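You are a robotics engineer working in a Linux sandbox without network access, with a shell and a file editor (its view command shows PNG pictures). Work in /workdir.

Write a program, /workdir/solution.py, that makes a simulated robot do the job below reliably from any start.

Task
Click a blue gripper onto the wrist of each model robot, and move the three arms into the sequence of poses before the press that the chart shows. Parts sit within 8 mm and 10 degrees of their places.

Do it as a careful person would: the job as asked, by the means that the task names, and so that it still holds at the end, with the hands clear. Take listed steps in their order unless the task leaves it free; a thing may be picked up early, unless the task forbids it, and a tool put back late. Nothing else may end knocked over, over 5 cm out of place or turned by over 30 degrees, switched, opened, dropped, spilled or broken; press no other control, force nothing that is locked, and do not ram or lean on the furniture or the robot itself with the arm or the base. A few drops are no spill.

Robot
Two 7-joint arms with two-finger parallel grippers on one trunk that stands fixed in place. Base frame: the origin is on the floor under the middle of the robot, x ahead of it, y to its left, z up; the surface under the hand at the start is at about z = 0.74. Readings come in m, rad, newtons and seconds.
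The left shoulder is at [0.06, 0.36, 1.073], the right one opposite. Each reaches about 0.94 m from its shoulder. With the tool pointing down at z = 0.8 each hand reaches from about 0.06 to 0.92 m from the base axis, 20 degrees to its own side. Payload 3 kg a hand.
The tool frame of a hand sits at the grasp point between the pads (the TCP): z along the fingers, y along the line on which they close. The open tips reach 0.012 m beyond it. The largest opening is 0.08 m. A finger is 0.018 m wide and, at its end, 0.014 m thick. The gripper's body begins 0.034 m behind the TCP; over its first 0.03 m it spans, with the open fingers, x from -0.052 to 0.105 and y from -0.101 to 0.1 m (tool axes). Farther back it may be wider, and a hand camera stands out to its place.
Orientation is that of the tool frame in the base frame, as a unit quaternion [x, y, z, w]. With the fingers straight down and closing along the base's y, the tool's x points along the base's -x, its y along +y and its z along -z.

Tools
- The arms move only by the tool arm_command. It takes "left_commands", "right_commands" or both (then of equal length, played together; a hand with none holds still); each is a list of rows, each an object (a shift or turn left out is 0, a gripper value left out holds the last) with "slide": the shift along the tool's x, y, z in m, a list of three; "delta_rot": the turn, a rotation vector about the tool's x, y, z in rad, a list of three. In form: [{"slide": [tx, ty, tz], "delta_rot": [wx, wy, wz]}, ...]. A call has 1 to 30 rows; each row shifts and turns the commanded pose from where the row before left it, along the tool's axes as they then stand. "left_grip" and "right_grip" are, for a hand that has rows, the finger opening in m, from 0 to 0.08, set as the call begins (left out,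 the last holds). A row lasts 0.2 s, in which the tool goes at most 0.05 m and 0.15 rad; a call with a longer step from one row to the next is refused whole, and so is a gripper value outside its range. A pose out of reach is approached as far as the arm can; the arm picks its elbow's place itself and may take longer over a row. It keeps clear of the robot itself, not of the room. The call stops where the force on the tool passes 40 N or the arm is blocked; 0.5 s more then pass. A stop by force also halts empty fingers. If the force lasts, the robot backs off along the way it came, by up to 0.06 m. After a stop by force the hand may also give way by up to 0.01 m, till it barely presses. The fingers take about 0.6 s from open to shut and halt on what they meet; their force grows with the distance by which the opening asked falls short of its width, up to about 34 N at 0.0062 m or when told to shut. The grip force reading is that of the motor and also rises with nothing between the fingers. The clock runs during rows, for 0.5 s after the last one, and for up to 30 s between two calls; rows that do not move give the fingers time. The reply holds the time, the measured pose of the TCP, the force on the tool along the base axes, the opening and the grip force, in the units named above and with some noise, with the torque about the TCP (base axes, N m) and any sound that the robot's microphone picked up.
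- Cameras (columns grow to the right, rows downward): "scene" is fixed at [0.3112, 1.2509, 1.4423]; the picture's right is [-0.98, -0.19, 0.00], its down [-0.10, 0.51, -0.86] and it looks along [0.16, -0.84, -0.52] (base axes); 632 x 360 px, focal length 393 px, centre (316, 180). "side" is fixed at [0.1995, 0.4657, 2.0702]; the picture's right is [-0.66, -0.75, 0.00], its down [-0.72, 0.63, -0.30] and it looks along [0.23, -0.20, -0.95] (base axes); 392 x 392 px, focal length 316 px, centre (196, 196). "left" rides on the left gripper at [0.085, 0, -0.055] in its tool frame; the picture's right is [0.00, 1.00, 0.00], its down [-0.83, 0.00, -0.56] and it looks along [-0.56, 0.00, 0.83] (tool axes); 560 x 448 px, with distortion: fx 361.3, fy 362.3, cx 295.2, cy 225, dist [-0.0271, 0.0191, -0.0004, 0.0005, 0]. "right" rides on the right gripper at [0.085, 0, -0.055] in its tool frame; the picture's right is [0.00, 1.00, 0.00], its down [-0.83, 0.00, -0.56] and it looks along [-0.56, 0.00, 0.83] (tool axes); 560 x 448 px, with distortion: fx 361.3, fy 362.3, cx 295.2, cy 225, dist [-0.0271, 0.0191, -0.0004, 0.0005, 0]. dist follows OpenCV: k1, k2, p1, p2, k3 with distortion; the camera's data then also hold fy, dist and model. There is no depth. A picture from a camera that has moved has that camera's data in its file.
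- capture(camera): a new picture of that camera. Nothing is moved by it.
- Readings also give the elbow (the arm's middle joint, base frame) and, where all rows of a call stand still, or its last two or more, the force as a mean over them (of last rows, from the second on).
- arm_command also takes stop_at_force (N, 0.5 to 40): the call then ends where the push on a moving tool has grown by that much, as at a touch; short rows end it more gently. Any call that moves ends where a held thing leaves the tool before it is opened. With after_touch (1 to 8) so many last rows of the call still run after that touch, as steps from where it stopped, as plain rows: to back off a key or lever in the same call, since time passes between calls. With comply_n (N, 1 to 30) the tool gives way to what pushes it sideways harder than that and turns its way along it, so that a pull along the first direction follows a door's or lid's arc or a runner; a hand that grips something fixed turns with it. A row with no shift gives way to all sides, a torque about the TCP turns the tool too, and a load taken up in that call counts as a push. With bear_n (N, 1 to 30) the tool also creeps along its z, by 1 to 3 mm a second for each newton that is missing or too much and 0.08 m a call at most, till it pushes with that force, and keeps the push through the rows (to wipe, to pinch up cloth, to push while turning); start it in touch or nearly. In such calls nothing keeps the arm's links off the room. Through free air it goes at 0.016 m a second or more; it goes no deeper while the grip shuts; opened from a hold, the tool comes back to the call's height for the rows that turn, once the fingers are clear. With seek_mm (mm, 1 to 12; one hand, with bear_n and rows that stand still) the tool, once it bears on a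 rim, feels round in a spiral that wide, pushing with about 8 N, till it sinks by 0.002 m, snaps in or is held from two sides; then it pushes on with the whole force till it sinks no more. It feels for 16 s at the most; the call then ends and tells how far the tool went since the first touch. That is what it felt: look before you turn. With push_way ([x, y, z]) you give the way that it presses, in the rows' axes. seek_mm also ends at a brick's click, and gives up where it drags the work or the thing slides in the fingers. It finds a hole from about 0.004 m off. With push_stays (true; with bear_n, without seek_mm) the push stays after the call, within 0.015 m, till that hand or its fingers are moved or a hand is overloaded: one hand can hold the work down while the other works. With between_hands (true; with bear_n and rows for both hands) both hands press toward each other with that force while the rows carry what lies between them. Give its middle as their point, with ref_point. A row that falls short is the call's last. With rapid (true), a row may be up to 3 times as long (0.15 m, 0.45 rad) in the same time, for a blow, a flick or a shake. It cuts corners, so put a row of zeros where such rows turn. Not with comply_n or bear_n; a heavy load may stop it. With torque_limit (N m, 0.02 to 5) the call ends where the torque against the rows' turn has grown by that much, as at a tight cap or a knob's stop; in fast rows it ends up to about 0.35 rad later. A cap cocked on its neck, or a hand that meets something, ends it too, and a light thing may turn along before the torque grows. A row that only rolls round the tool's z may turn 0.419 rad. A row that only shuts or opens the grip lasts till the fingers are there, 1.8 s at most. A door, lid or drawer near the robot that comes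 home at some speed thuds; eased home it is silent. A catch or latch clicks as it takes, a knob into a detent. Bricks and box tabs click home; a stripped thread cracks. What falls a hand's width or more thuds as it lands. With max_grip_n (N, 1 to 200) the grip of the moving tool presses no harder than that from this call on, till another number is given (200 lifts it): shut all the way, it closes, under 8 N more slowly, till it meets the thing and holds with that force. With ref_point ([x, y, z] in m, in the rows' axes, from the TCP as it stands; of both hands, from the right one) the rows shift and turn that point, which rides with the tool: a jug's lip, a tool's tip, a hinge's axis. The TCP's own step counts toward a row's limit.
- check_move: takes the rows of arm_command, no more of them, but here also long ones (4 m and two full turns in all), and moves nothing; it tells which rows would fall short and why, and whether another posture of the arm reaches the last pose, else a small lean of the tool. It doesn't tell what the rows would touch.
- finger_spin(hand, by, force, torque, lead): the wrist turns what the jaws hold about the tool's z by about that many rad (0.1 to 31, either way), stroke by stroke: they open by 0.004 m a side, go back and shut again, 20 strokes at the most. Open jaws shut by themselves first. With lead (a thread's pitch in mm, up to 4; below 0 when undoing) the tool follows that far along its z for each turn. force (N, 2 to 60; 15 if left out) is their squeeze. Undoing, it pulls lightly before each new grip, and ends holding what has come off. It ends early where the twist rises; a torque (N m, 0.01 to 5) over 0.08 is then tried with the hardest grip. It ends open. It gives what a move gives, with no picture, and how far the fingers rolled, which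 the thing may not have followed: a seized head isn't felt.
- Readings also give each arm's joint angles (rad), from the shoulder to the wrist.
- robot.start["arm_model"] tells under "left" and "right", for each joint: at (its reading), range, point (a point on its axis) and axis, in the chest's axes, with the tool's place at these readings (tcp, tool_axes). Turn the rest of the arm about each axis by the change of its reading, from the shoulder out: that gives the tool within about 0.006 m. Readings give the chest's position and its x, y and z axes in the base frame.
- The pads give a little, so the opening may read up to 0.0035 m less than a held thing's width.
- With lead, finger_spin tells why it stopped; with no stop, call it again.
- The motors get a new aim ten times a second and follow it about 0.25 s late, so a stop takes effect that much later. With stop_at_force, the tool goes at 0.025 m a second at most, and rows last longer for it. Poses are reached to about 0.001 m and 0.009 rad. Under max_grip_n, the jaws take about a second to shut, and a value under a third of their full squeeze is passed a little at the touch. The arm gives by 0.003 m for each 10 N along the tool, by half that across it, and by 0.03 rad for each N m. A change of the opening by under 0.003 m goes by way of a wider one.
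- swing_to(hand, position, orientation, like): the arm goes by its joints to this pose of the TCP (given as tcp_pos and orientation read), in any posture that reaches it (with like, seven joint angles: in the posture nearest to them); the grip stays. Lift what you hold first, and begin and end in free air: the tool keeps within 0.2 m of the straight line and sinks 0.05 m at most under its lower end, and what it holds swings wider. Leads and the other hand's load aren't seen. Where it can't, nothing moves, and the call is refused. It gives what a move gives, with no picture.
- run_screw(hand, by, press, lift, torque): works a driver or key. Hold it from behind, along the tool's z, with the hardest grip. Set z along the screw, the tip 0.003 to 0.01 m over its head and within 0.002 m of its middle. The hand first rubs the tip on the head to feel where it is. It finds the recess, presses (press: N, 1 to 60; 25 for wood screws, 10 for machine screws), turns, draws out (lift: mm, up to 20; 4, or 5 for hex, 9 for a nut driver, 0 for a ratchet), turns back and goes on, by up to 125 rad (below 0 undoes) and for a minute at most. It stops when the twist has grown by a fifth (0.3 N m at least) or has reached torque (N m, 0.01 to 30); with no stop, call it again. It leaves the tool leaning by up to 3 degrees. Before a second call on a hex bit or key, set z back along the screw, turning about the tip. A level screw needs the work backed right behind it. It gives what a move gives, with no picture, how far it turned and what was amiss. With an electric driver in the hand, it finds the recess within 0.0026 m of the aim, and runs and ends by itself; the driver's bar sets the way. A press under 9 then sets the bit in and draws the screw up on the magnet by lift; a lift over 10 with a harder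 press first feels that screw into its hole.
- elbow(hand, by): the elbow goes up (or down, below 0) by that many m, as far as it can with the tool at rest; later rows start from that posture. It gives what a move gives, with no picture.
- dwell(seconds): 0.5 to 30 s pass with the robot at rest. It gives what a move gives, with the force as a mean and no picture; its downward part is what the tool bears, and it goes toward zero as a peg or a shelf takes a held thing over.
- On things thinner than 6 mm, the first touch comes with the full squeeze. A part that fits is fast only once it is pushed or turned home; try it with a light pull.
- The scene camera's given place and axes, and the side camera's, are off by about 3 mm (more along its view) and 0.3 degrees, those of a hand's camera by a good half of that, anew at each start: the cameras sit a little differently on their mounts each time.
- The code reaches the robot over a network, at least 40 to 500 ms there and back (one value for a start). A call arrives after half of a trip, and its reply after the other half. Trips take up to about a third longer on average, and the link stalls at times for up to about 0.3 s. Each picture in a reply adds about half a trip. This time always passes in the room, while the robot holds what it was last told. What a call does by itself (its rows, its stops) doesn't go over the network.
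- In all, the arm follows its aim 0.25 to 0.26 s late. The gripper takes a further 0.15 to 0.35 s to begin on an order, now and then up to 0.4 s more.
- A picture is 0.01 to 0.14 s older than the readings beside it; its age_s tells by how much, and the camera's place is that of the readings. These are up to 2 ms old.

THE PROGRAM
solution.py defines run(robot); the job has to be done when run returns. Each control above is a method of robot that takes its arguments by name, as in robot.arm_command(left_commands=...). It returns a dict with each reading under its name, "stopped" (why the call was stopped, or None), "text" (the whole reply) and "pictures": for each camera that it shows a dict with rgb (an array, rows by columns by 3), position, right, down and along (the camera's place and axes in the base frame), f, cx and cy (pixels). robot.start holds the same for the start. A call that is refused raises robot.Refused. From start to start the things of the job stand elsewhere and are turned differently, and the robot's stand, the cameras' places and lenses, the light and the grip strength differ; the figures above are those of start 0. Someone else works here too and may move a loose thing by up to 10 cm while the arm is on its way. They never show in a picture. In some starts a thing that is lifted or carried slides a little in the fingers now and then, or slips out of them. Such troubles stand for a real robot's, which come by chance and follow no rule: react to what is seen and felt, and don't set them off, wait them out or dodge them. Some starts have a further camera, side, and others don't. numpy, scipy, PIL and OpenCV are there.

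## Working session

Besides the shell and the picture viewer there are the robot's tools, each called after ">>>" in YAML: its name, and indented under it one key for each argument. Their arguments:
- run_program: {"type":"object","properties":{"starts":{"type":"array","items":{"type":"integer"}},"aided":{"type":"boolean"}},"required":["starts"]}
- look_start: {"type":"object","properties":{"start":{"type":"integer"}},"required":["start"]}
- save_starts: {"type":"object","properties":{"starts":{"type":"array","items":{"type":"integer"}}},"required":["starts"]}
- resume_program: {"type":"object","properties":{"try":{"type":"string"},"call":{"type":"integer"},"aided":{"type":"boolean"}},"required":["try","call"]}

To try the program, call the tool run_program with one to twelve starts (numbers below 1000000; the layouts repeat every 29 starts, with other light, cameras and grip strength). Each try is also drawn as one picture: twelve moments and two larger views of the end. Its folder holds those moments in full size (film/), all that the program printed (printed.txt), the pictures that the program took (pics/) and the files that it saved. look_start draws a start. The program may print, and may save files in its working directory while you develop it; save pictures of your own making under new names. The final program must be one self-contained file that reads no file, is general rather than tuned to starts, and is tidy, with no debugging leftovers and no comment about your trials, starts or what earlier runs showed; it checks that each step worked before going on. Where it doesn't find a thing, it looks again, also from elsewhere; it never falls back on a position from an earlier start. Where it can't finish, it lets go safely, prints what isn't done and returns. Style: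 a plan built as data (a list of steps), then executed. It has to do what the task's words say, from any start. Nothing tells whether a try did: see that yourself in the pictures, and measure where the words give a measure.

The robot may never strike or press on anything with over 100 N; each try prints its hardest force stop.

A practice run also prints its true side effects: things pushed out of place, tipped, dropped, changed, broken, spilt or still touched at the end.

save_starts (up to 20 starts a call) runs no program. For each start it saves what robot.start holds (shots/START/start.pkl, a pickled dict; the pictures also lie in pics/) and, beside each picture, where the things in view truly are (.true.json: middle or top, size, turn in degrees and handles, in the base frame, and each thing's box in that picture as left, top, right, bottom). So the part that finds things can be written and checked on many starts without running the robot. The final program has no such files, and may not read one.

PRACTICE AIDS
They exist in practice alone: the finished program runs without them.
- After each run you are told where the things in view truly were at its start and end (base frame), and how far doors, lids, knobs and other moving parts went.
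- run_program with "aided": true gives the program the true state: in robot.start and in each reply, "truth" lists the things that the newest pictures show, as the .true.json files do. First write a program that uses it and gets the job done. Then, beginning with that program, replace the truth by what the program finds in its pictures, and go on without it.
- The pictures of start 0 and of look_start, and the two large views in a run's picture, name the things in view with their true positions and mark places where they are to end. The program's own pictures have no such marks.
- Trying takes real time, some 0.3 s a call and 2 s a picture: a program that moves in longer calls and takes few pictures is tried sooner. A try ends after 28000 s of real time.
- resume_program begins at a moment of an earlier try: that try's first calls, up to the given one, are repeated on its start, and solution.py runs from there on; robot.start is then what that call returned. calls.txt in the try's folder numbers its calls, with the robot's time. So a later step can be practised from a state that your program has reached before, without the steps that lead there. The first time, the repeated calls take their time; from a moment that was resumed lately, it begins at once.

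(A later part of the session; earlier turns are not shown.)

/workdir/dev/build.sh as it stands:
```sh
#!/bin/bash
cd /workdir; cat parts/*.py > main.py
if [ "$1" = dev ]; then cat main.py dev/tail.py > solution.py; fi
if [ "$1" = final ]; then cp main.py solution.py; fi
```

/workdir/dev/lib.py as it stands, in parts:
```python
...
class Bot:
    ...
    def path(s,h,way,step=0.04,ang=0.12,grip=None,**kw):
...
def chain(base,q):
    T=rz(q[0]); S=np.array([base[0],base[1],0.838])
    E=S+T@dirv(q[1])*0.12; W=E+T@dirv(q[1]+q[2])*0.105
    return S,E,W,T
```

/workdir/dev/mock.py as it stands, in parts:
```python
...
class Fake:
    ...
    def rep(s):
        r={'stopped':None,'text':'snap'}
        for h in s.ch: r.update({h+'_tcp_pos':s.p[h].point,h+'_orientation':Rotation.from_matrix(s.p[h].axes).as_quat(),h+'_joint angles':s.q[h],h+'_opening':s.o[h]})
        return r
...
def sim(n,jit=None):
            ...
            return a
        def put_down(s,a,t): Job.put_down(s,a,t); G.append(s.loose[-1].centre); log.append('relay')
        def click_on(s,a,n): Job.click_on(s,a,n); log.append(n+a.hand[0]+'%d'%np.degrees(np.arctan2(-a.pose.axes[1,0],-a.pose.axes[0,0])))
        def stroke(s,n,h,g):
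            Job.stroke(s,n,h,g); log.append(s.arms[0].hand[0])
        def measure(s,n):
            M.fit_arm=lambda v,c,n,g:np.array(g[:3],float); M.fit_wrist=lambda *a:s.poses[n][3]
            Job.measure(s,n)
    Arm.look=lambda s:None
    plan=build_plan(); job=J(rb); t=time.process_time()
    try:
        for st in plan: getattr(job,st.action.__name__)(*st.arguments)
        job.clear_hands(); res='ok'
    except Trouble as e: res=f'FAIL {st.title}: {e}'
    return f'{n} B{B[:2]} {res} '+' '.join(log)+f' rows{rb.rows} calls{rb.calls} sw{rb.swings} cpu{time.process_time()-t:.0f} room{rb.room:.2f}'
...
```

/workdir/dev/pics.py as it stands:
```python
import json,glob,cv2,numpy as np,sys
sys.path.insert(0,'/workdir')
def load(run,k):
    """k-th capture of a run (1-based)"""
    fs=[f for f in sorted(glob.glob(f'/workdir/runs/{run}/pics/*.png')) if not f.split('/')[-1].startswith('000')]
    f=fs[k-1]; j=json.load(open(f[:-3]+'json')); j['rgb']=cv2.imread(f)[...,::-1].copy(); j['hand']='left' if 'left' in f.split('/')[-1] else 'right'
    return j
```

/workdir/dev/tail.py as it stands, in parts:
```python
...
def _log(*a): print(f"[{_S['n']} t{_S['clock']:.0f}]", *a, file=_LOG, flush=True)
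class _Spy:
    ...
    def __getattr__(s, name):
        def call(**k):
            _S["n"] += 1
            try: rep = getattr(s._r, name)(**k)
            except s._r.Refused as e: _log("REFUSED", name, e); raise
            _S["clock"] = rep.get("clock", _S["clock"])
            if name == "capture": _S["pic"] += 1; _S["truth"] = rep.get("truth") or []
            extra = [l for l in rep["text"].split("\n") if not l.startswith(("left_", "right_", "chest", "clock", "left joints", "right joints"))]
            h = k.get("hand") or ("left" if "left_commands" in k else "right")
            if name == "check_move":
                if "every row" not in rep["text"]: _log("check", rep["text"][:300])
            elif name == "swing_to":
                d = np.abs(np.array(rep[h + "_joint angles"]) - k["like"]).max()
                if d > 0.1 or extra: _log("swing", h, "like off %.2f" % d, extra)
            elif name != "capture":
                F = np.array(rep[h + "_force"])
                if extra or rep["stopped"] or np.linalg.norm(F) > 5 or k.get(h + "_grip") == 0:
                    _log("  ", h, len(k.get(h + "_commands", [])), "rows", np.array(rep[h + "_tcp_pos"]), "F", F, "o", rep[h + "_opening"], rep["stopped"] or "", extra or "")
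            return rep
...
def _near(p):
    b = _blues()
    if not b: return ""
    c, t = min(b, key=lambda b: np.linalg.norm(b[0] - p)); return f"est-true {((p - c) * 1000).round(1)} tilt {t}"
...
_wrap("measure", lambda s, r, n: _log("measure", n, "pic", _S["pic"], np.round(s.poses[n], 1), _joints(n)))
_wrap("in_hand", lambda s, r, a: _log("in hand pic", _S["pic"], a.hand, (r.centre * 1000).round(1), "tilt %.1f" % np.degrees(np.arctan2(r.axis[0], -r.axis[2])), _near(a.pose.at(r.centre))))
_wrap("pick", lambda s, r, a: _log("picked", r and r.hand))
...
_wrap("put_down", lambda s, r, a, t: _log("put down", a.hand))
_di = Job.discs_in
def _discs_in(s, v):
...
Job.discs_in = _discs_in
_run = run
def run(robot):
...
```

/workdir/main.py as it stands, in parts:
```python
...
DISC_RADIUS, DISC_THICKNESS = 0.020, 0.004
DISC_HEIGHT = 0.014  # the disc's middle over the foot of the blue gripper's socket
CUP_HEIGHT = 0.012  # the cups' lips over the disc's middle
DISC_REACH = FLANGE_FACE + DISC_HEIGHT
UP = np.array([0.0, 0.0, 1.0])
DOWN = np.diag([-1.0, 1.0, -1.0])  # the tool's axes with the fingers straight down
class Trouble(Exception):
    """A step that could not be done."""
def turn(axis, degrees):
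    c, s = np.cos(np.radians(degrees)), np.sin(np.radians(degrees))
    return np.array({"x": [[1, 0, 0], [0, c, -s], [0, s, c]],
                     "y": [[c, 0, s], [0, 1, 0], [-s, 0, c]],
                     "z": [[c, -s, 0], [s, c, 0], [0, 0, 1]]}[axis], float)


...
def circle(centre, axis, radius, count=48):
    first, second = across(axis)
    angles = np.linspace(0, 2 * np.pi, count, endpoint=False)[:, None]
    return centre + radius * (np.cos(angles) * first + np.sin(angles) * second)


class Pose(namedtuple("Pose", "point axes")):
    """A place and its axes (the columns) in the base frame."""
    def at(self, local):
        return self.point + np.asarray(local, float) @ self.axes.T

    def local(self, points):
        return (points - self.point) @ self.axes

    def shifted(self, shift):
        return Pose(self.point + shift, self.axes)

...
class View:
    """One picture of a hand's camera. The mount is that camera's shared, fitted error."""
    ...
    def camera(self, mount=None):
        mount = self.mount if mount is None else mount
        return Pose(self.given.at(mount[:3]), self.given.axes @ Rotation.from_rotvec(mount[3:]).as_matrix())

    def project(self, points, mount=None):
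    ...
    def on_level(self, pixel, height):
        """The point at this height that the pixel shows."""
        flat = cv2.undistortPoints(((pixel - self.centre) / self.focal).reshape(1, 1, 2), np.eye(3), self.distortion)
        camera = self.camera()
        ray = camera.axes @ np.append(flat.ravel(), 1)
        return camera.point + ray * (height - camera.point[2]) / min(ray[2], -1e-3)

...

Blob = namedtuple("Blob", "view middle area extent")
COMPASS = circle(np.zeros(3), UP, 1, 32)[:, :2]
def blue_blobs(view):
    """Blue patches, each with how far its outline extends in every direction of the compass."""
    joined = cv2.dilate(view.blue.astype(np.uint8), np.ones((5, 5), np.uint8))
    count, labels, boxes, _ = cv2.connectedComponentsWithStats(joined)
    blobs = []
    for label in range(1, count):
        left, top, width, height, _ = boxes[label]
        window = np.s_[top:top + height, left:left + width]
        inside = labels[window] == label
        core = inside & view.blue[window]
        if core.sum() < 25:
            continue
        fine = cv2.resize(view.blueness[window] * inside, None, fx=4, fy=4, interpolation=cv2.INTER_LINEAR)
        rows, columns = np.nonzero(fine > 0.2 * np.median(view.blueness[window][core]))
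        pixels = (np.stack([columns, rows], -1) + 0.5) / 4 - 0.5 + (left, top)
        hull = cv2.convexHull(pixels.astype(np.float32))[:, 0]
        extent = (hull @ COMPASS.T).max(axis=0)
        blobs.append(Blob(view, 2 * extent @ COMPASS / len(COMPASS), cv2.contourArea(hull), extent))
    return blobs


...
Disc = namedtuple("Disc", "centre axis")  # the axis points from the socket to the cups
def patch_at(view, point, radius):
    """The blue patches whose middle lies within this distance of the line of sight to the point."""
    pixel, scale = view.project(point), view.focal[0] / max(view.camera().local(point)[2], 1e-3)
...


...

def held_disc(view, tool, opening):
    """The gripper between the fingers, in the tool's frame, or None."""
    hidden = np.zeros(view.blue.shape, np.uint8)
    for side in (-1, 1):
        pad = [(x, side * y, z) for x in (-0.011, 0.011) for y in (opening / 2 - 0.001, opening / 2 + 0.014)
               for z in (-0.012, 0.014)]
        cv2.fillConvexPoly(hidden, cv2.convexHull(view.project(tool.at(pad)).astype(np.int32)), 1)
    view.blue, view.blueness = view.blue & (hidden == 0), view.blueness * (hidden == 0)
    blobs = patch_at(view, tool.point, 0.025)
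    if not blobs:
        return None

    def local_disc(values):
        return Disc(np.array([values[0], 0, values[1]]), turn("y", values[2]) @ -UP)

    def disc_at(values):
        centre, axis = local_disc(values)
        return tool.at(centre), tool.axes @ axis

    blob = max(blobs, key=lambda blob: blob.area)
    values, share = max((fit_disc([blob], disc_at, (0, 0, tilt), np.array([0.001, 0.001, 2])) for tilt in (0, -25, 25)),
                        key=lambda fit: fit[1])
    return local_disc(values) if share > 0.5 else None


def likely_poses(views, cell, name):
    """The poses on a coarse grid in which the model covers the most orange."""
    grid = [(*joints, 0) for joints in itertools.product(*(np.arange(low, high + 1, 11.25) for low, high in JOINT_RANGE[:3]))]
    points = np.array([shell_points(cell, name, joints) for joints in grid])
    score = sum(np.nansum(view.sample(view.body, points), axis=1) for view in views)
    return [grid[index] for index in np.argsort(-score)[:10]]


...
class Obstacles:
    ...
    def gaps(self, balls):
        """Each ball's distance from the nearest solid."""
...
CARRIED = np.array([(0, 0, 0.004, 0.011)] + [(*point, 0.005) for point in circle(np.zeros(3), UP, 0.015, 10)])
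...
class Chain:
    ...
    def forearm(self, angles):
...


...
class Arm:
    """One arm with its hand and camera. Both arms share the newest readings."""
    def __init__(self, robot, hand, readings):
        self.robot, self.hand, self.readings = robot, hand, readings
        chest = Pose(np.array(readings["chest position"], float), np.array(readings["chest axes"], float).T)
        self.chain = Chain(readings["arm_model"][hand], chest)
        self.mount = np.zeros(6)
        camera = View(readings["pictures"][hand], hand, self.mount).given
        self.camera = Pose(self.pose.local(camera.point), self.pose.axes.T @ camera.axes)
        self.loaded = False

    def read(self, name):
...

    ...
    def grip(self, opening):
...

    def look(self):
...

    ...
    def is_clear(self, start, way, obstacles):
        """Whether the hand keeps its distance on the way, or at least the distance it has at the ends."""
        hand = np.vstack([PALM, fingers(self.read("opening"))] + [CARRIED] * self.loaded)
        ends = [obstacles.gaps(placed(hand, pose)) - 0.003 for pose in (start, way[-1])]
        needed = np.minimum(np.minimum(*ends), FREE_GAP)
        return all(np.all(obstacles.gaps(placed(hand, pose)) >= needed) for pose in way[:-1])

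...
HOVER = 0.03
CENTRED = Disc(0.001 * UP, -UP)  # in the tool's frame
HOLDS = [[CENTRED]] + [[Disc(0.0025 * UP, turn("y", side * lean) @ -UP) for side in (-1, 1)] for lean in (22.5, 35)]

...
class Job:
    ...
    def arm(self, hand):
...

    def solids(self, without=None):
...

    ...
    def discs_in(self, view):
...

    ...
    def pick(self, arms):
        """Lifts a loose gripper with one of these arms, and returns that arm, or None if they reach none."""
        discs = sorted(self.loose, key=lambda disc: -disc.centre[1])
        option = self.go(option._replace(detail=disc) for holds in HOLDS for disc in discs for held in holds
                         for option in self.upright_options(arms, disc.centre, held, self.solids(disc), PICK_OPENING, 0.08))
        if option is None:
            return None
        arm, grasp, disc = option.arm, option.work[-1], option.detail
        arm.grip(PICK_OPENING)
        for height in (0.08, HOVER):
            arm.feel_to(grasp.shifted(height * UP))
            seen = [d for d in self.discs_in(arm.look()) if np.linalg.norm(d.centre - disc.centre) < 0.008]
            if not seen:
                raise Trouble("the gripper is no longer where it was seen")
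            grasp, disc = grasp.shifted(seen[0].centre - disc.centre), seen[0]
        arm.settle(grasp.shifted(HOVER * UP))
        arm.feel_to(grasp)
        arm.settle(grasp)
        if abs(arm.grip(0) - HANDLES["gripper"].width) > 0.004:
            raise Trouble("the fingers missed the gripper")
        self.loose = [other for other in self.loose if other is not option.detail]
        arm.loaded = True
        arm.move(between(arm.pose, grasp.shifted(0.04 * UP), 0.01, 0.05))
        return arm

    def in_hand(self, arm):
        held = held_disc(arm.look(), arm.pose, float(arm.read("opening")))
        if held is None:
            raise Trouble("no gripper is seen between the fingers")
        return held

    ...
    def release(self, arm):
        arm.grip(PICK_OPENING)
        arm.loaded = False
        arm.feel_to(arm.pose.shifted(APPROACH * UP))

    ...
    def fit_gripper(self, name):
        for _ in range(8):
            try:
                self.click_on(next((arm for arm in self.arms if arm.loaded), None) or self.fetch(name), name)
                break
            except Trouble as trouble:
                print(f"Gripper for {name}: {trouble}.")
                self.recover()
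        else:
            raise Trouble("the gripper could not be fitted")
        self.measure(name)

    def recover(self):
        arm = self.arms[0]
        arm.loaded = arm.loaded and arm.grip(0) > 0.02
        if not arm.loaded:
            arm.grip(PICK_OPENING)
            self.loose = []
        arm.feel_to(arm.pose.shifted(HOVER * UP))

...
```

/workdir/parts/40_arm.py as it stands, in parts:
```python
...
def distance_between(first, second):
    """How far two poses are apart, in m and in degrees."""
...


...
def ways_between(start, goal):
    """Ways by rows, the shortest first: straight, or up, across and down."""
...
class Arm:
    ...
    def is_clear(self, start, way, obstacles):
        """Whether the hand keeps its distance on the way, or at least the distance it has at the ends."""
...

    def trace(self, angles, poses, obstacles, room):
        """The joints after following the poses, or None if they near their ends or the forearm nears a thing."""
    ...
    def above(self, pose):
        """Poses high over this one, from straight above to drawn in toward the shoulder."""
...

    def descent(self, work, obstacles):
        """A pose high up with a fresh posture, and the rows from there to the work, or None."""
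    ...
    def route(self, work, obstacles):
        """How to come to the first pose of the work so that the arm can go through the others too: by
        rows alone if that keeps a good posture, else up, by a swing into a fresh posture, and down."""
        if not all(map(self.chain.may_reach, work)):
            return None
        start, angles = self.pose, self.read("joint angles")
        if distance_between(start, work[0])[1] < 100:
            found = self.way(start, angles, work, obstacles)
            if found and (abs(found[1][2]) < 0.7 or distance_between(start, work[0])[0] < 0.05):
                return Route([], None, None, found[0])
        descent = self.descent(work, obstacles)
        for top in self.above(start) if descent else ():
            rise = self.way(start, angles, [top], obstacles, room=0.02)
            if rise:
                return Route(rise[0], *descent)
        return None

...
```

View /workdir/v/a.png

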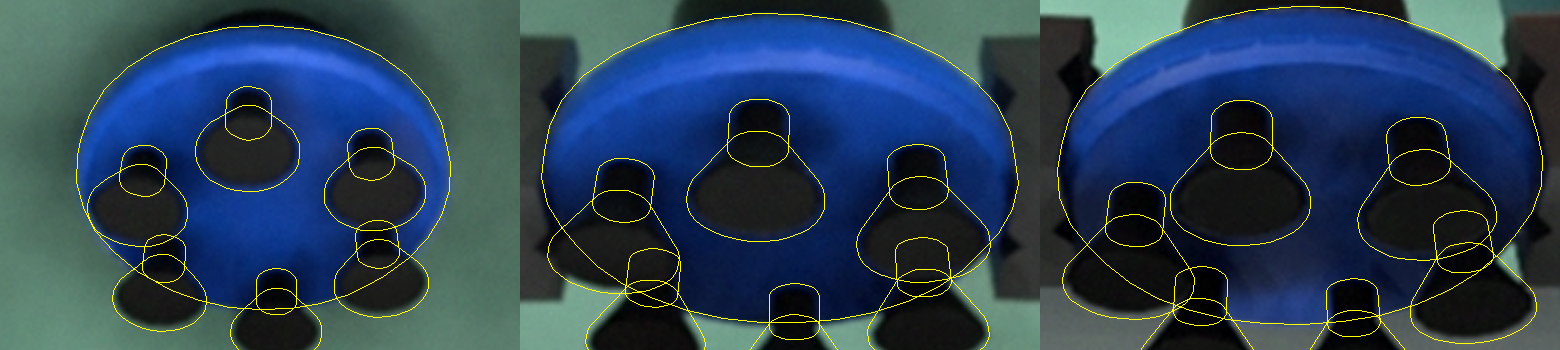

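```bash
cd /workdir; python3 - <<'E'
p='parts/10_head.py'; s=open(p).read()
s=s.replace('DISC_HEIGHT = 0.014 ','DISC_HEIGHT = 0.0165 ').replace('CUP_HEIGHT = 0.012 ','CUP_HEIGHT = 0.010 ')
open(p,'w').write(s)
p='parts/25_disc.py'; s=open(p).read()
s=s.replace('"view middle area extent"','"view middle area extent edge"')
i=s.index('        rows, columns = np.nonzero'); j=s.index('    return blobs')
s=s[:i]+'''        filled = (fine > 0.3 * np.median(view.blueness[window][core])).astype(np.uint8)
        contours = [line for line in cv2.findContours(filled, cv2.RETR_LIST, cv2.CHAIN_APPROX_NONE)[0] if len(line) > 20]
        if contours:
            edge = (np.vstack(contours)[:, 0] + 0.5) / 4 - 0.5 + (left, top)
            extent = (edge @ COMPASS.T).max(axis=0)
            blobs.append(Blob(view, 2 * extent @ COMPASS / len(COMPASS), core.sum(), extent, edge[::len(edge) // 200 + 1]))
'''+s[j:]
s=s.replace('"""Blue patches, each with how far its outline extends in every direction of the compass."""','"""Blue patches, each with its edge and how far it extends in every direction of the compass."""')
s+='''def revolved(profile, shift=0):
    """Points on a convex part with this profile of heights and radii in mm."""
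    return np.vstack([circle(height * UP, UP, radius, 20) for height, radius in profile]) / 1000 + shift


DISC_SHAPE = revolved([(-2.7, 18.3), (-1.0, 20.0), (1.4, 20.0), (3.1, 18.3)])
SOCKET_SHAPES = np.array([revolved([(-16.5, 10.5), (-2.7, 10.5)])])
CUP_SHAPES = np.array([revolved(profile, shift) for shift in circle(np.zeros(3), UP, 0.0134, 6)
                       for profile in ([(3.1, 1.9), (6.0, 1.9)], [(6.0, 1.9), (10.1, 4.6)])])


def edge_misses(blob, pose):
    """By how many pixels each point of the patch's edge lies outside the blue that a gripper shows
    in this pose: its disc less the cups or the socket, whichever is in front."""
    def outside(shapes):
        extents = (blob.view.project(pose.at(shapes)) @ COMPASS.T).max(axis=1)
        return (blob.edge @ COMPASS.T - extents[:, None]).max(axis=-1).min(axis=0)

    in_front = CUP_SHAPES if pose.local(blob.view.camera().point)[2] > 0 else SOCKET_SHAPES
    return np.maximum(outside(DISC_SHAPE[None]) + 0.3, -outside(in_front) - 0.5)


def fit_shape(blobs, guesses, spread):
    """A gripper's pose from near by, and the share of the edges that agrees with it. The spread tells
    how unsure a guess is: in mm along its x, y and z, and in degrees about its x and y."""
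    def pose_of(guess, values):
        tilt = cv2.Rodrigues(np.radians(np.append(values[3:5], 0)))[0]
        return Pose(guess.at(values[:3] / 1000), guess.axes @ tilt @ turn("z", values[5]))

    def misses(values, guess):
        return np.concatenate([edge_misses(blob, pose_of(guess, values)) for blob in blobs])

    def weighed(values, guess):
        miss = misses(values, guess)
        return np.append(miss / np.sqrt(1 + np.abs(miss) / 0.7), 3 * values[:5] / spread)

    def refined(guess, values, effort):
        fit = least_squares(weighed, values, args=(guess,), x_scale=[1, 1, 1, 3, 3, 5], max_nfev=effort)
        return fit.cost, guess, fit.x

    trials = [refined(guess, np.array([0, 0, 0, 0, 0, spin + 1.0]), 6) for guess in guesses for spin in (0, 20, 40)]
    _, guess, values = refined(*min(trials, key=lambda trial: trial[0])[1:], 20)
    return pose_of(guess, values), np.mean(np.abs(misses(values, guess)) < 1.5)


'''
open(p,'w').write(s)
p='parts/27_find.py'; s=open(p).read()
i=s.index('def held_disc'); j=s.index('def likely_poses')
s=s[:i]+'''def standing_near(view, disc):
    """The exact place of a gripper that still stands about where it was seen, else None."""
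    blobs = patch_at(view, disc.centre, 0.008)
    if not blobs:
        return None
    pose, share = fit_shape(blobs[:1], [Pose(view.on_level(blobs[0].middle, disc.centre[2]), np.eye(3))], (9, 9, 0.3, 0.5, 0.5))
    return Disc(pose.point, UP) if share > 0.7 else None


def held_disc(view, tool, expected):
    """The gripper between the fingers, in the tool's frame, or None."""
    blobs = patch_at(view, tool.point, 0.025)
    if not blobs:
        return None
    blob = max(blobs, key=lambda blob: blob.area)
    sight = tool.local(view.on_level(blob.middle, tool.at(expected.centre)[2]))
    lean = np.degrees(np.arctan2(-expected.axis[0], -expected.axis[2]))
    guesses = [Pose(tool.at((sight + expected.centre) / 2), tool.axes @ turn("y", tilt) @ DOWN)
               for tilt in (lean, lean - 25, lean + 25)]
    pose, share = fit_shape([blob], guesses, (9, 2, 9, 5, 30))
    return Disc(tool.local(pose.point) * (1, 0, 1), pose.axes[:, 2] @ tool.axes) if share > 0.6 else None


'''+s[j:]
open(p,'w').write(s)
p='parts/60_job.py'; s=open(p).read()
s=s.replace('CENTRED = Disc(0.001 * UP, -UP)','CENTRED = Disc(np.zeros(3), -UP)').replace('Disc(0.0025 * UP,','Disc(0.001 * UP,')
s=s.replace('''            seen = [d for d in self.discs_in(arm.look()) if np.linalg.norm(d.centre - disc.centre) < 0.008]
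            if not seen:
                raise Trouble("the gripper is no longer where it was seen")
            grasp, disc = grasp.shifted(seen[0].centre - disc.centre), seen[0]
''','''            seen = standing_near(arm.look(), disc)
            if seen is None:
                raise Trouble("the gripper is no longer where it was seen")
            grasp, disc = grasp.shifted(seen.centre - disc.centre), seen
''')
s=s.replace('''        arm.loaded = True
''','''        arm.held = Disc(grasp.local(disc.centre), disc.axis @ grasp.axes)
''')
s=s.replace('''        held = held_disc(arm.look(), arm.pose, float(arm.read("opening")))
        if held is None:
            raise Trouble("no gripper is seen between the fingers")
        return held''','''        held = held_disc(arm.look(), arm.pose, arm.held)
        if held is None:
            raise Trouble("no gripper is seen between the fingers")
        arm.held = held
        return held''')
s=s.replace('arm.loaded = False','arm.held = None').replace('''        arm.loaded = arm.loaded and arm.grip(0) > 0.02
        if not arm.loaded:
''','''        if arm.held is None or arm.grip(0) < 0.02:
            arm.held = None
''').replace('if arm.loaded','if arm.held')
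open(p,'w').write(s)
p='parts/40_arm.py'; s=open(p).read()
s=s.replace('self.loaded = False',"self.held = None  # the gripper between the fingers, in the tool's frame").replace('[CARRIED] * self.loaded','[CARRIED] * bool(self.held)')
open(p,'w').write(s)
p='dev/tail.py'; s=open(p).read()
i=s.index('_di = Job.discs_in'); j=s.index('_run = run')
s=s[:i]+'''_sn = standing_near
def standing_near(v, d):
    r = _sn(v, d); _log("see pic", _S["pic"], r and _near(r.centre - 0.0035 * UP)); return r
'''+s[j:]
s=s.replace('_near(a.pose.at(r.centre))','_near(a.pose.at(r.centre - 0.0035 * r.axis))').replace('rep["stopped"] or "", extra or "")','(rep["stopped"] or "")[:110], [e[:80] for e in extra if e != rep["stopped"]] or "")')
open(p,'w').write(s)
p='dev/mock.py'; s=open(p).read()
s=s.replace('0.754','0.7565').replace('Arm.look=lambda s:None','Arm.look=lambda s:None; M.standing_near=lambda v,d:d')
open(p,'w').write(s)
E
dev/build.sh dev; python3 - <<'E'
import sys,pickle,time; sys.path.insert(0,'.'); sys.path.insert(0,'dev')
import main as M
from main import *
from pics import load
np.set_printoptions(precision=2,suppress=True,linewidth=200)
ML=np.array([ 1.37, -1.98, -0.89, -1.88, -1.29, -0.12])/1000; MR=np.array([-1.35, -0.06,  1.89,  1.54, -1.61,  0.61])/1000
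st=pickle.load(open('shots/0/start.pkl','rb')); a=Arm(None,'left',st)
fs=M.fit_shape
def f(*a):
    t=time.time(); r=fs(*a); print('   share %.2f t%.1f'%(r[1],time.time()-t),end=' '); return r
M.fit_shape=f
def tool(v): R=v.given.axes@a.camera.axes.T; return Pose(v.given.point-R@a.camera.point,R)
c=np.array([0.602,-0.107,0.7565])
for k in (9,10):
    v=View(load('011_start0',k),'left',ML); print((standing_near(v,Disc(c+.002,UP)._replace(centre=c+[.002,.002,0])).centre-c)*1000)
for k in (11,12,13,14,20,27):
    v=View(load('011_start0',k),'left',ML); h=held_disc(v,tool(v),CENTRED); print(k,h.centre*1000,h.axis)
for n in ('held','held2','over','on'):
    v=View(pickle.load(open(f'runs/006_start0/{n}.pkl','rb')),'right',MR); h=held_disc(v,tool(v),CENTRED); print(n,h and (h.centre*1000,h.axis))
E
```

```text
   share 1.00 t0.2 [-0.39  0.01  0.02]
   share 1.00 t0.2 [-0.41 -0.16  0.03]
   share 0.95 t0.4 11 [ 3.21  0.   -1.32] [-0.01 -0.01 -1.  ]
   share 0.98 t0.3 12 [ 3.49  0.   -1.45] [-0.01 -0.01 -1.  ]
   share 0.99 t0.2 13 [ 3.45  0.   -1.42] [-0.01 -0.01 -1.  ]
   share 0.97 t0.2 14 [ 3.45  0.   -1.43] [ 0.   -0.01 -1.  ]
   share 0.96 t0.2 20 [ 3.31  0.   -1.92] [ 0.02 -0.01 -1.  ]
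   share 0.95 t0.2 27 [ 3.29  0.   -1.93] [ 0.02 -0.01 -1.  ]
   share 0.83 t0.2 held (array([ 2.04,  0.  , -1.23]), array([-0.01,  0.01, -1.  ]))
   share 0.80 t0.4 held2 (array([ 0.99,  0.  , -0.59]), array([-0.01,  0.02, -1.  ]))
   share 0.87 t0.4 over (array([ 1.28,  0.  , -0.93]), array([-0.  ,  0.01, -1.  ]))
   share 0.91 t0.4 on (array([ 1.25,  0.  , -0.97]), array([ 0.01,  0.02, -1.  ]))
```

>>> run_program:
  starts: [0]
  aided: true

```text
start 0: the program ran to its end; ended at 782 s after 455 calls; force stops 0; side effects: none; picture: runs/012_start0/film.png
truly, at the start (base frame, m): blue model gripper middle [0.298, -0.175, 0.753], turned 158.0 degrees; blue model gripper middle [0.435, -0.143, 0.753], turned 18.0 degrees; blue model gripper middle [0.602, -0.107, 0.753], turned 20.0 degrees; middle model robot wrist middle [0.47, 0.215, 0.932], turned to -90.0 degrees (shut -90.0, open 90.0); right model robot wrist middle [0.47, 0.015, 0.932], turned to -90.0 degrees (shut -90.0, open 90.0); middle model robot forearm middle [0.395, 0.215, 0.923], turned to 135.0 degrees (shut 45.0, open 135.0); right model robot forearm middle [0.395, 0.015, 0.923], turned to 135.0 degrees (shut 45.0, open 135.0); middle model robot upper arm middle [0.421, 0.215, 0.867], turned to -45.0 degrees (shut -45.0, open 45.0); left model robot wrist middle [0.47, 0.415, 0.932], turned to -90.0 degrees (shut -90.0, open 90.0); brown sample box lid flap middle [0.44, -0.393, 0.741], turned to 0.0 degrees (shut 90.0, open 0.0); right model robot upper arm middle [0.421, 0.015, 0.867], turned to -45.0 degrees (shut -45.0, open 45.0); left model robot forearm middle [0.395, 0.415, 0.923], turned to 135.0 degrees (shut 45.0, open 135.0); brown sample box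 lid middle [0.44, -0.492, 0.741], turned to 0.0 degrees (shut 90.0, open 0.0); brown sample box right lid wing middle [0.534, -0.489, 0.741], turned to 0.0 degrees (shut 90.0, open 0.0); middle model robot turret middle [0.447, 0.215, 0.8], turned to -0.0 degrees (shut -90.0, open 90.0); brown sample box left lid wing middle [0.346, -0.489, 0.741], turned to 0.0 degrees (shut 90.0, open 0.0)
truly, at the end (base frame, m): blue model gripper middle [0.555, 0.215, 0.919], turned 66.0 degrees; blue model gripper middle [0.45, 0.5, 0.78], turned -108.0 degrees; blue model gripper middle [0.45, 0.053, 1.024], turned -98.0 degrees; left model robot forearm middle [0.45, 0.5, 0.893], turned to 135.0 degrees (shut 45.0, open 135.0); left model robot upper arm middle [0.45, 0.444, 0.867], turned to 45.0 degrees (shut -45.0, open 45.0); left model robot wrist middle [0.45, 0.5, 0.809], turned to 0.1 degrees (shut -90.0, open 90.0); brown sample box left lid wing middle [0.346, -0.489, 0.741], turned to 0.0 degrees (shut 90.0, open 0.0); left model robot turret middle [0.45, 0.412, 0.8], turned to 90.0 degrees (shut -90.0, open 90.0); brown sample box lid middle [0.44, -0.492, 0.741], turned to 0.0 degrees (shut 90.0, open 0.0); brown sample box left back ear middle [0.336, -0.597, 0.741], turned to 0.0 degrees (shut 90.0, open 0.0)
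truly, parts that move: middle model robot wrist turns from -90 (shut) to 90 (open) degrees: -90 at the start, -90 to 90 on the way, 90 at the end; right model robot wrist turns from -90 (shut) to 90 (open) degrees: -90 at the start, -90 to -89.6 on the way, -89.9 at the end; middle model robot forearm turns from 45 (shut) to 135 (open) degrees: 135 at the start, 45 to 135 on the way, 90.3 at the end; right model robot forearm turns from 45 (shut) to 135 (open) degrees: 135 at the start, 89.8 to 135 on the way, 89.9 at the end; middle model robot upper arm turns from -45 (shut) to 45 (open) degrees: -45 at the start, -45 to -0.1 on the way, -0.1 at the end; left model robot wrist turns from -90 (shut) to 90 (open) degrees: -90 at the start, -90 to 0.7 on the way, 0.1 at the end; brown sample box lid flap turns from 90 (shut) to 0 (open) degrees: 0 at the start, 0 to 0 on the way, 0 at the end; right model robot upper arm turns from -45 (shut) to 45 (open) degrees: -45 at the start, -45 to -44.4 on the way, -45 at the end
Gripper for A: the left hand did not arrive (stopped in row 14 (left hand): the held thing left the tool; the commanded pose is now the measured one).
All three models carry a blue gripper and stand as the chart shows.
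```

```bash
cd /workdir; cut -c1-200 $(ls -d runs/* | tail -1)/log.txt | head -90
```

```text
[32 t44] cell [0.4504 0.2153 0.    ] yaw 0.12 loose [array([ 0.437 , -0.1429,  0.7565]), array([ 0.3002, -0.1746,  0.7565]), array([ 0.6031, -0.1068,  0.7565])] [('left', array([ 1.5, -1.9, -0.8, -1.6
[39 t55] see pic 9 est-true [-0.4 -0.1  0. ] tilt 0
[41 t59] see pic 10 est-true [-0.5 -0.3  0. ] tilt 0
[46 t66]    left 1 rows [ 0.6015 -0.1072  0.7561] F [-0.7 -0.4  0.1] o 0.0383  
[47 t68] picked left
[48 t68] in hand pic 11 left [ 0.1  0.  -0.3] tilt -0.6 est-true [-0.1  0.4 -0.5] tilt 0
[49 t72]    left 14 rows [ 0.6013 -0.1087  1.1828] F [ 0.6 -0.5 -0.1] o 0.0 stopped in row 14 (left hand): the held thing left the tool; the commanded pose is now the measured one ['heard: thud']
[49 t72] TROUBLE in click_on the left hand did not arrive (stopped in row 14 (left hand): the held thing left the tool; the commanded pose is now the measured one)
[50 t73]    left 1 rows [ 0.6011 -0.1087  1.1825] F [ 0.5 -0.2  1. ] o 0.0  
[66 t100] see pic 13 est-true [-0.1  0.2  0. ] tilt 0
[68 t103] see pic 14 est-true [-0.4  0.2  0. ] tilt 0
[75 t112]    left 1 rows [ 0.4351 -0.1431  0.7571] F [ 0.1 -0.6  0.6] o 0.0382  
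[76 t114] picked left
[77 t114] in hand pic 15 left [-0.   0.   0.9] tilt -0.0 est-true [-0.7  0.2  0.3] tilt 1
[85 t126] in hand pic 16 left [0.3 0.  0.7] tilt 0.2 est-true [-0.1 -0.2 -0.5] tilt 0
[89 t133]    left 10 rows [0.4705 0.4148 0.9649] F [-1.6  0.3  8.9] o 0.0382  ['heard: snap']
[91 t138] clicked A left
[99 t150] measure A pic 18 [ -0.1 -44.9 134.8 -89.9] [-0.1, -44.8, 135.0, -90.0]
[105 t161] see pic 19 est-true [-0.4  0.6  0. ] tilt 0
[107 t164] see pic 20 est-true [-0.2  0.5  0. ] tilt 0
[113 t172]    left 1 rows [ 0.2985 -0.1739  0.7563] F [-1.6  0.7 -0.1] o 0.0383  
[114 t174] picked left
[115 t174] in hand pic 21 left [-1.7 -0.   0.2] tilt 0.2 est-true [-0.  -1.3 -0.6] tilt 1
[121 t183] in hand pic 22 left [-0.9 -0.  -0.7] tilt -0.2 est-true [0.2 0.5 0.1] tilt 1
[125 t190]    left 10 rows [0.4713 0.2156 0.9638] F [-2.3  3.1 10.3] o 0.0383  ['heard: snap']
[127 t194] clicked B left
[137 t212] measure B pic 24 [ -0.  -45.2 134.7 -90.4] [-0.0, -44.9, 135.0, -89.9]
[144 t224] see pic 25 est-true [ 1.   0.3 -0. ] tilt 0
[146 t227] see pic 26 est-true [ 0.7  0.3 -0.1] tilt 0
[153 t236]    right 1 rows [ 0.6266 -0.2245  0.7564] F [-0.1 -0.5 -0.1] o 0.0388  
[154 t238] picked right
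[155 t238] in hand pic 27 right [-0.8 -0.   0.4] tilt -0.5 est-true [ 1.5 -0.2 -0.4] tilt 1
[161 t246] in hand pic 28 right [-0.7  0.  -0. ] tilt 0.5 est-true [ 1.2  0.2 -0.1] tilt 1
[167 t251] in hand pic 29 right [-0.3 -0.   0.2] tilt 0.4 est-true [ 0.8  0.  -0.1] tilt 1
[171 t257]    right 10 rows [0.4719 0.0151 0.9643] F [-1.4 -4.9  9.7] o 0.0388  ['heard: snap']
[173 t262] clicked C right
[181 t275] measure C pic 31 [  0.5 -44.9 135.2 -89.5] [0.3, -44.6, 135.0, -89.8]
[190 t290]    left 1 rows [0.3662 0.4149 0.9262] F [-0.9  0.4 -0.2] o 0.036  
[191 t297]    left 30 rows [0.4225 0.3362 0.9266] F [-1.6  1.1 -0.9] o 0.036  ['heard: click']
[192 t300]    left 9 rows [0.45   0.3318 0.9267] F [-2.   2.7 -3.8] o 0.036  ['heard: click']
[194 t304] stroke A elbow (90, -45, 135, -90) left
[204 t323] measure A pic 33 [ 90.  -44.4 134.7 -90.4] [90.0, -44.6, 135.0, -90.0]
[211 t336]    left 1 rows [0.45   0.4352 0.9648] F [ 0.2 -0.7  0.9] o 0.0381  
[212 t340]    left 20 rows [0.4505 0.4657 0.9521] F [-0.5 -1.4  3. ] o 0.0381  ['heard: click']
[214 t344] stroke A gripper (90, -45, 135, -45) left
[224 t363] measure A pic 35 [ 89.7 -44.5 134.9 -46.4] [89.7, -44.7, 135.0, -45.1]
[235 t378]    left 1 rows [0.45   0.4643 0.9519] F [-0.5 -0.5 -0.7] o 0.0381  
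[236 t383]    left 20 rows [0.4503 0.476  0.9226] F [ 0.7 -1.   1.2] o 0.0381  ['heard: click']
[238 t387] stroke A gripper (90, -45, 135, 0) left
[248 t406] measure A pic 37 [ 89.6 -44.8 134.7   0.3] [89.6, -45.0, 135.0, 0.7]
[259 t423]    left 1 rows [0.45   0.3288 0.9267] F [0.5 0.9 2.8] o 0.0359  
[260 t428]    left 20 rows [0.4499 0.416  0.9616] F [ 2.8 -1.   0. ] o 0.0359  ['heard: click']
[262 t432] stroke A elbow (90, 0, 135, 0) left
[270 t444] measure A pic 39 [ 90.   -0.3 134.8  -0.6] [90.0, -0.4, 135.0, 0.3]
[281 t460]    left 1 rows [0.4502 0.4113 0.9676] F [-3.8 -0.6  1.6] o 0.0361  
[282 t465]    left 20 rows [0.4499 0.5029 0.9332] F [ 0.  -2.5  0.3] o 0.0361  ['heard: click']
[284 t469] stroke A elbow (90, 45, 135, 0) left
[294 t488] measure A pic 41 [ 89.9  44.9 135.1  -0.3] [90.0, 45.0, 135.0, 0.1]
[304 t502]    left 1 rows [0.4694 0.2154 0.9649] F [-0.1 -4.4  0. ] o 0.0384  
[305 t508]    left 30 rows [0.4754 0.2154 1.0179] F [ 0.4 -3.  -1. ] o 0.0384  ['heard: click']
[306 t511]    left 9 rows [0.4692 0.2153 1.0267] F [-0.6 -3.6 -0.5] o 0.0384  ['heard: click, click']
[308 t515] stroke B gripper (0, -45, 90, 0) left
[318 t529] measure B pic 43 [ -0.  -45.2  90.3  -0.5] [0.4, -45.0, 90.4, -0.0]
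[325 t542]    left 1 rows [0.4691 0.2151 1.0267] F [ 0.9 -0.4  0.7] o 0.0383  
[326 t548]    left 30 rows [0.4259 0.215  1.0347] F [ 0.4 -0.1  2.8] o 0.0383  ['heard: click']
[327 t551]    left 9 rows [0.4071 0.2146 1.0286] F [ 5.1 -0.2  1.5] o 0.0383  ['heard: click, click']
[329 t555] stroke B gripper (0, -45, 45, 90) left
[339 t570] measure B pic 45 [  0.2 -45.1  44.8  90. ] [0.4, -45.0, 45.0, 90.0]
[350 t588]    left 1 rows [0.3634 0.215  1.0334] F [-0.4 -1.4 -0.1] o 0.0251  
[351 t592]    left 20 rows [0.4413 0.215  1.0027] F [-0.3 -4.6  1.6] o 0.0251  ['heard: click']
[353 t596] stroke B wrist (0, -45, 90, 90) left
[363 t612] measure B pic 47 [ -0.2 -45.2  89.9  89.5] [0.0, -45.0, 89.9, 90.0]
[375 t635]    right 1 rows [0.3633 0.2155 0.9261] F [-0.7 -0.5 -0.2] o 0.0358  
[376 t640]    right 20 rows [0.4503 0.2151 0.9618] F [-1.5 -0.7 -5.9] o 0.0358  ['heard: click']
[378 t644] stroke B elbow (0, 0, 90, 90) right
[386 t658] measure B pic 49 [-0.1 -0.1 90.3 90.2] [-0.2, -0.1, 90.3, 90.0]
[394 t674]    left 1 rows [0.3668 0.0144 0.9272] F [-0.6  0.   0.5] o 0.036  
[395 t680]    left 30 rows [0.4222 0.0941 0.927 ] F [-2.3  0.9  0.8] o 0.036  ['heard: click']
[396 t682]    left 9 rows [0.4501 0.0989 0.9266] F [-3.1 -1.9  0.4] o 0.036  ['heard: click']
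[398 t686] stroke C elbow (-90, -45, 135, -90) left
[403 t697] swing left like off 0.27 []
[406 t699] measure C pic 51 [-89.3 -45.2 135.  -90. ] [-90.0, -45.0, 135.0, -90.0]
[414 t713]    left 1 rows [ 0.4504 -0.005   0.9644] F [-3.6 -0.8 -0.6] o 0.0385  
[415 t717]    left 20 rows [0.45   0.0551 1.0266] F [-5.1 -1.7 -0.5] o 0.0385  ['heard: click']
[417 t721] stroke C gripper (-90, -45, 90, -90) left
[422 t732] swing left like off 0.17 []
[425 t734] measure C pic 53 [-89.4 -45.   89.6 -88.8] [-90.0, -45.0, 89.9, -89.9]
[433 t746] measure A pic 55 [ 90.   45.  135.   -0.3] [90.0, 45.0, 135.0, 0.1]
[443 t764] measure B pic 57 [-0.1 -0.  90.4 90. ] [-0.2, -0.1, 90.3, 90.0]
[448 t774] swing left like off 0.25 []
```

View /workdir/runs/012_start0/film.png

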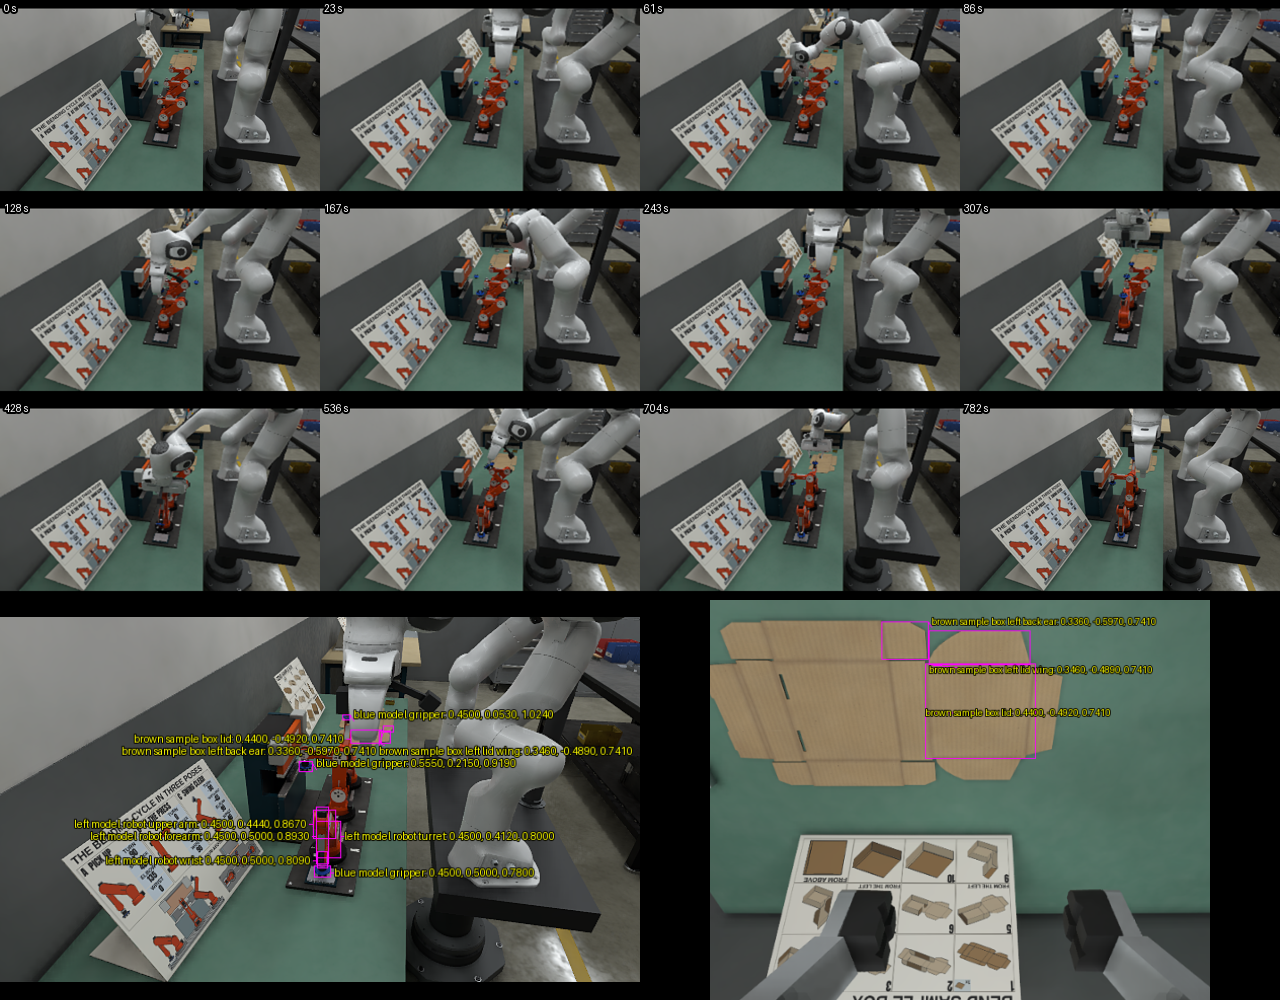

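```bash
cd /workdir; sed -n 44,54p runs/012_start0/calls.txt | cut -c1-250; cp solution.py v/sol_012.py
```

```text
44 62.0 s arm_command
45 64.2 s arm_command
46 65.9 s arm_command
47 67.7 s arm_command
48 67.8 s capture
49 71.9 s arm_command
50 72.7 s arm_command
51 74.1 s arm_command
52 76.3 s arm_command
53 80.8 s swing_to
54 80.9 s check_move
```

```bash
cd /workdir; python3 - <<'E'
p='parts/40_arm.py'; s=open(p).read()
s=s.replace('''            if found and (abs(found[1][2]) < 0.7 or distance_between(start, work[0])[0] < 0.05):''','''            if found and (self.held or abs(found[1][2]) < 0.7):''')
s=s.replace('''by
        rows alone if that keeps a good posture, else up, by a swing into a fresh posture, and down."""''','''by
        rows alone with a load or if that keeps a good posture, else up, by a swing into a fresh one, and down."""''')
open(p,'w').write(s)
E
dev/build.sh dev; cat > dev/why2.py <<'E'
import sys; sys.path.insert(0,'/workdir/dev')
import mock; from mock import *
go=Job.go
def go2(s,options):
    options=list(options); r=go(s,options)
    if r is None and options and options[0].arm.held:
        a=options[0].arm; ob=Obstacles(s.solids()); print('go failed',len(options),a.hand,a.pose.point,a.pose.axes[:,2],a.read('joint angles'),ob.gaps(a.chain.forearm(a.read('joint angles'))))
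        print([bool(a.descent(o.work,ob)) for o in options])
        for top in a.above(a.pose):
            print(top.point,[(a.is_clear(a.pose,w,ob),a.trace(a.read('joint angles'),w,ob,0.02) is not None,a.trace(a.read('joint angles'),w,Obstacles(s.solids()[:1]),0.02) is not None) for w in ways_between(a.pose,top)])
    return r
Job.go=go2
for n in sys.argv[1:]: print(sim(int(n)))
E
export OMP_NUM_THREADS=1 OPENBLAS_NUM_THREADS=1; python3 dev/why2.py 3 10 & python3 dev/why2.py 6 20; wait
```

```text
6 B[0.5, 0.165] ok views8 lean22 Al-30 Br-15 Cr0 l l l l l l l l l l l rows1897 calls202 sw25 cpu14 room0.09
20 B[0.5, 0.115] ok views8 Al45 lean-22 Bl0 lean22 Cr-14 l l l l l l l l l l l rows1910 calls202 sw25 cpu14 room0.13
go failed 12 left [ 0.453 -0.027  0.797] [ 0.37  -0.099 -0.924] [ 0.862  0.495 -0.177  2.263 -1.174  0.094 -1.526] [0.052 0.085 0.114 0.16  0.195 0.224 0.25  0.303 0.359 0.417 0.378]
[True, False, True, True, False, True, True, True, True, True, True, True]
[ 0.453 -0.027  1.18 ] [(False, True, True), (False, True, True), (False, True, True), (False, True, True), (False, True, True)]
[0.367 0.057 1.18 ] [(False, True, True), (False, True, True), (False, True, True), (False, True, True), (False, True, True)]
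[0.282 0.142 1.18 ] [(False, True, True), (False, True, True), (False, True, True), (False, True, True), (False, True, True)]
[ 0.524 -0.097  1.18 ] [(False, True, True), (False, True, True), (False, True, True), (False, True, True), (False, True, True)]
Gripper for B: the held gripper can't be brought to its place.
go failed 12 left [ 0.453 -0.027  0.827] [ 0.37  -0.099 -0.924] [ 0.798  0.406 -0.1    2.31  -1.064  0.147 -1.654] [0.076 0.102 0.128 0.178 0.219 0.247 0.272 0.324 0.38  0.438 0.398]
[True, False, True, True, False, True, True, True, True, True, True, True]
[ 0.453 -0.027  1.18 ] [(False, True, True), (False, True, True), (False, True, True), (False, True, True), (False, True, True)]
[0.367 0.057 1.18 ] [(False, True, True), (False, True, True), (False, True, True), (False, True, True), (False, True, True)]
[0.282 0.142 1.18 ] [(False, True, True), (False, True, True), (False, True, True), (False, True, True), (False, True, True)]
[ 0.524 -0.097  1.18 ] [(False, True, True), (False, True, True), (False, True, True), (False, True, True), (False, True, True)]
Gripper for B: the held gripper can't be brought to its place.
3 B[0.6, 0.215] ok views8 Al59 lean22 Bl165 Cr0 l l l l l l l l l l l rows1781 calls202 sw27 cpu15 room0.11
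go failed 22 left [ 0.418 -0.081  0.797] [ 0.383 -0.    -0.924] [ 1.478  0.586 -0.548  2.271 -0.282  0.156 -1.829] [0.068 0.102 0.132 0.176 0.214 0.242 0.264 0.319 0.378 0.432 0.392]
[True, True, True, True, True, True, True, True, False, True, False, True, True, True, True, True, True, True, True, True, False, True]
[ 0.418 -0.081  1.18 ] [(False, True, True), (False, True, True), (False, True, True), (False, True, True), (False, True, True)]
[0.342 0.012 1.18 ] [(False, True, True), (False, True, True), (False, True, True), (False, True, True), (False, True, True)]
[0.266 0.105 1.18 ] [(False, True, True), (False, True, True), (False, True, True), (False, True, True), (False, True, True)]
[ 0.481 -0.159  1.18 ] [(False, True, True), (False, True, True), (False, True, True), (False, True, True), (False, True, True)]
Gripper for C: the held gripper can't be brought to its place.
go failed 22 left [ 0.418 -0.081  0.827] [ 0.383 -0.    -0.924] [ 1.505  0.506 -0.579  2.29  -0.3    0.213 -1.84 ] [0.084 0.111 0.137 0.187 0.23  0.262 0.288 0.344 0.4   0.448 0.41 ]
[True, True, True, True, True, True, True, True, False, True, False, True, True, True, True, True, True, True, True, True, False, True]
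[ 0.418 -0.081  1.18 ] [(False, True, True), (False, True, True), (False, True, True), (False, True, True), (False, True, True)]
[0.342 0.012 1.18 ] [(False, True, True), (False, True, True), (False, True, True), (False, True, True), (False, True, True)]
[0.266 0.105 1.18 ] [(False, True, True), (False, True, True), (False, True, True), (False, True, True), (False, True, True)]
[ 0.481 -0.159  1.18 ] [(False, True, True), (False, True, True), (False, True, True), (False, True, True), (False, True, True)]
Gripper for C: the held gripper can't be brought to its place.
10 B[0.55, 0.165] ok views8 Al45 Br-29 lean22 Cl180 l l l l l l l l l l l rows1950 calls202 sw21 cpu17 room0.10
```

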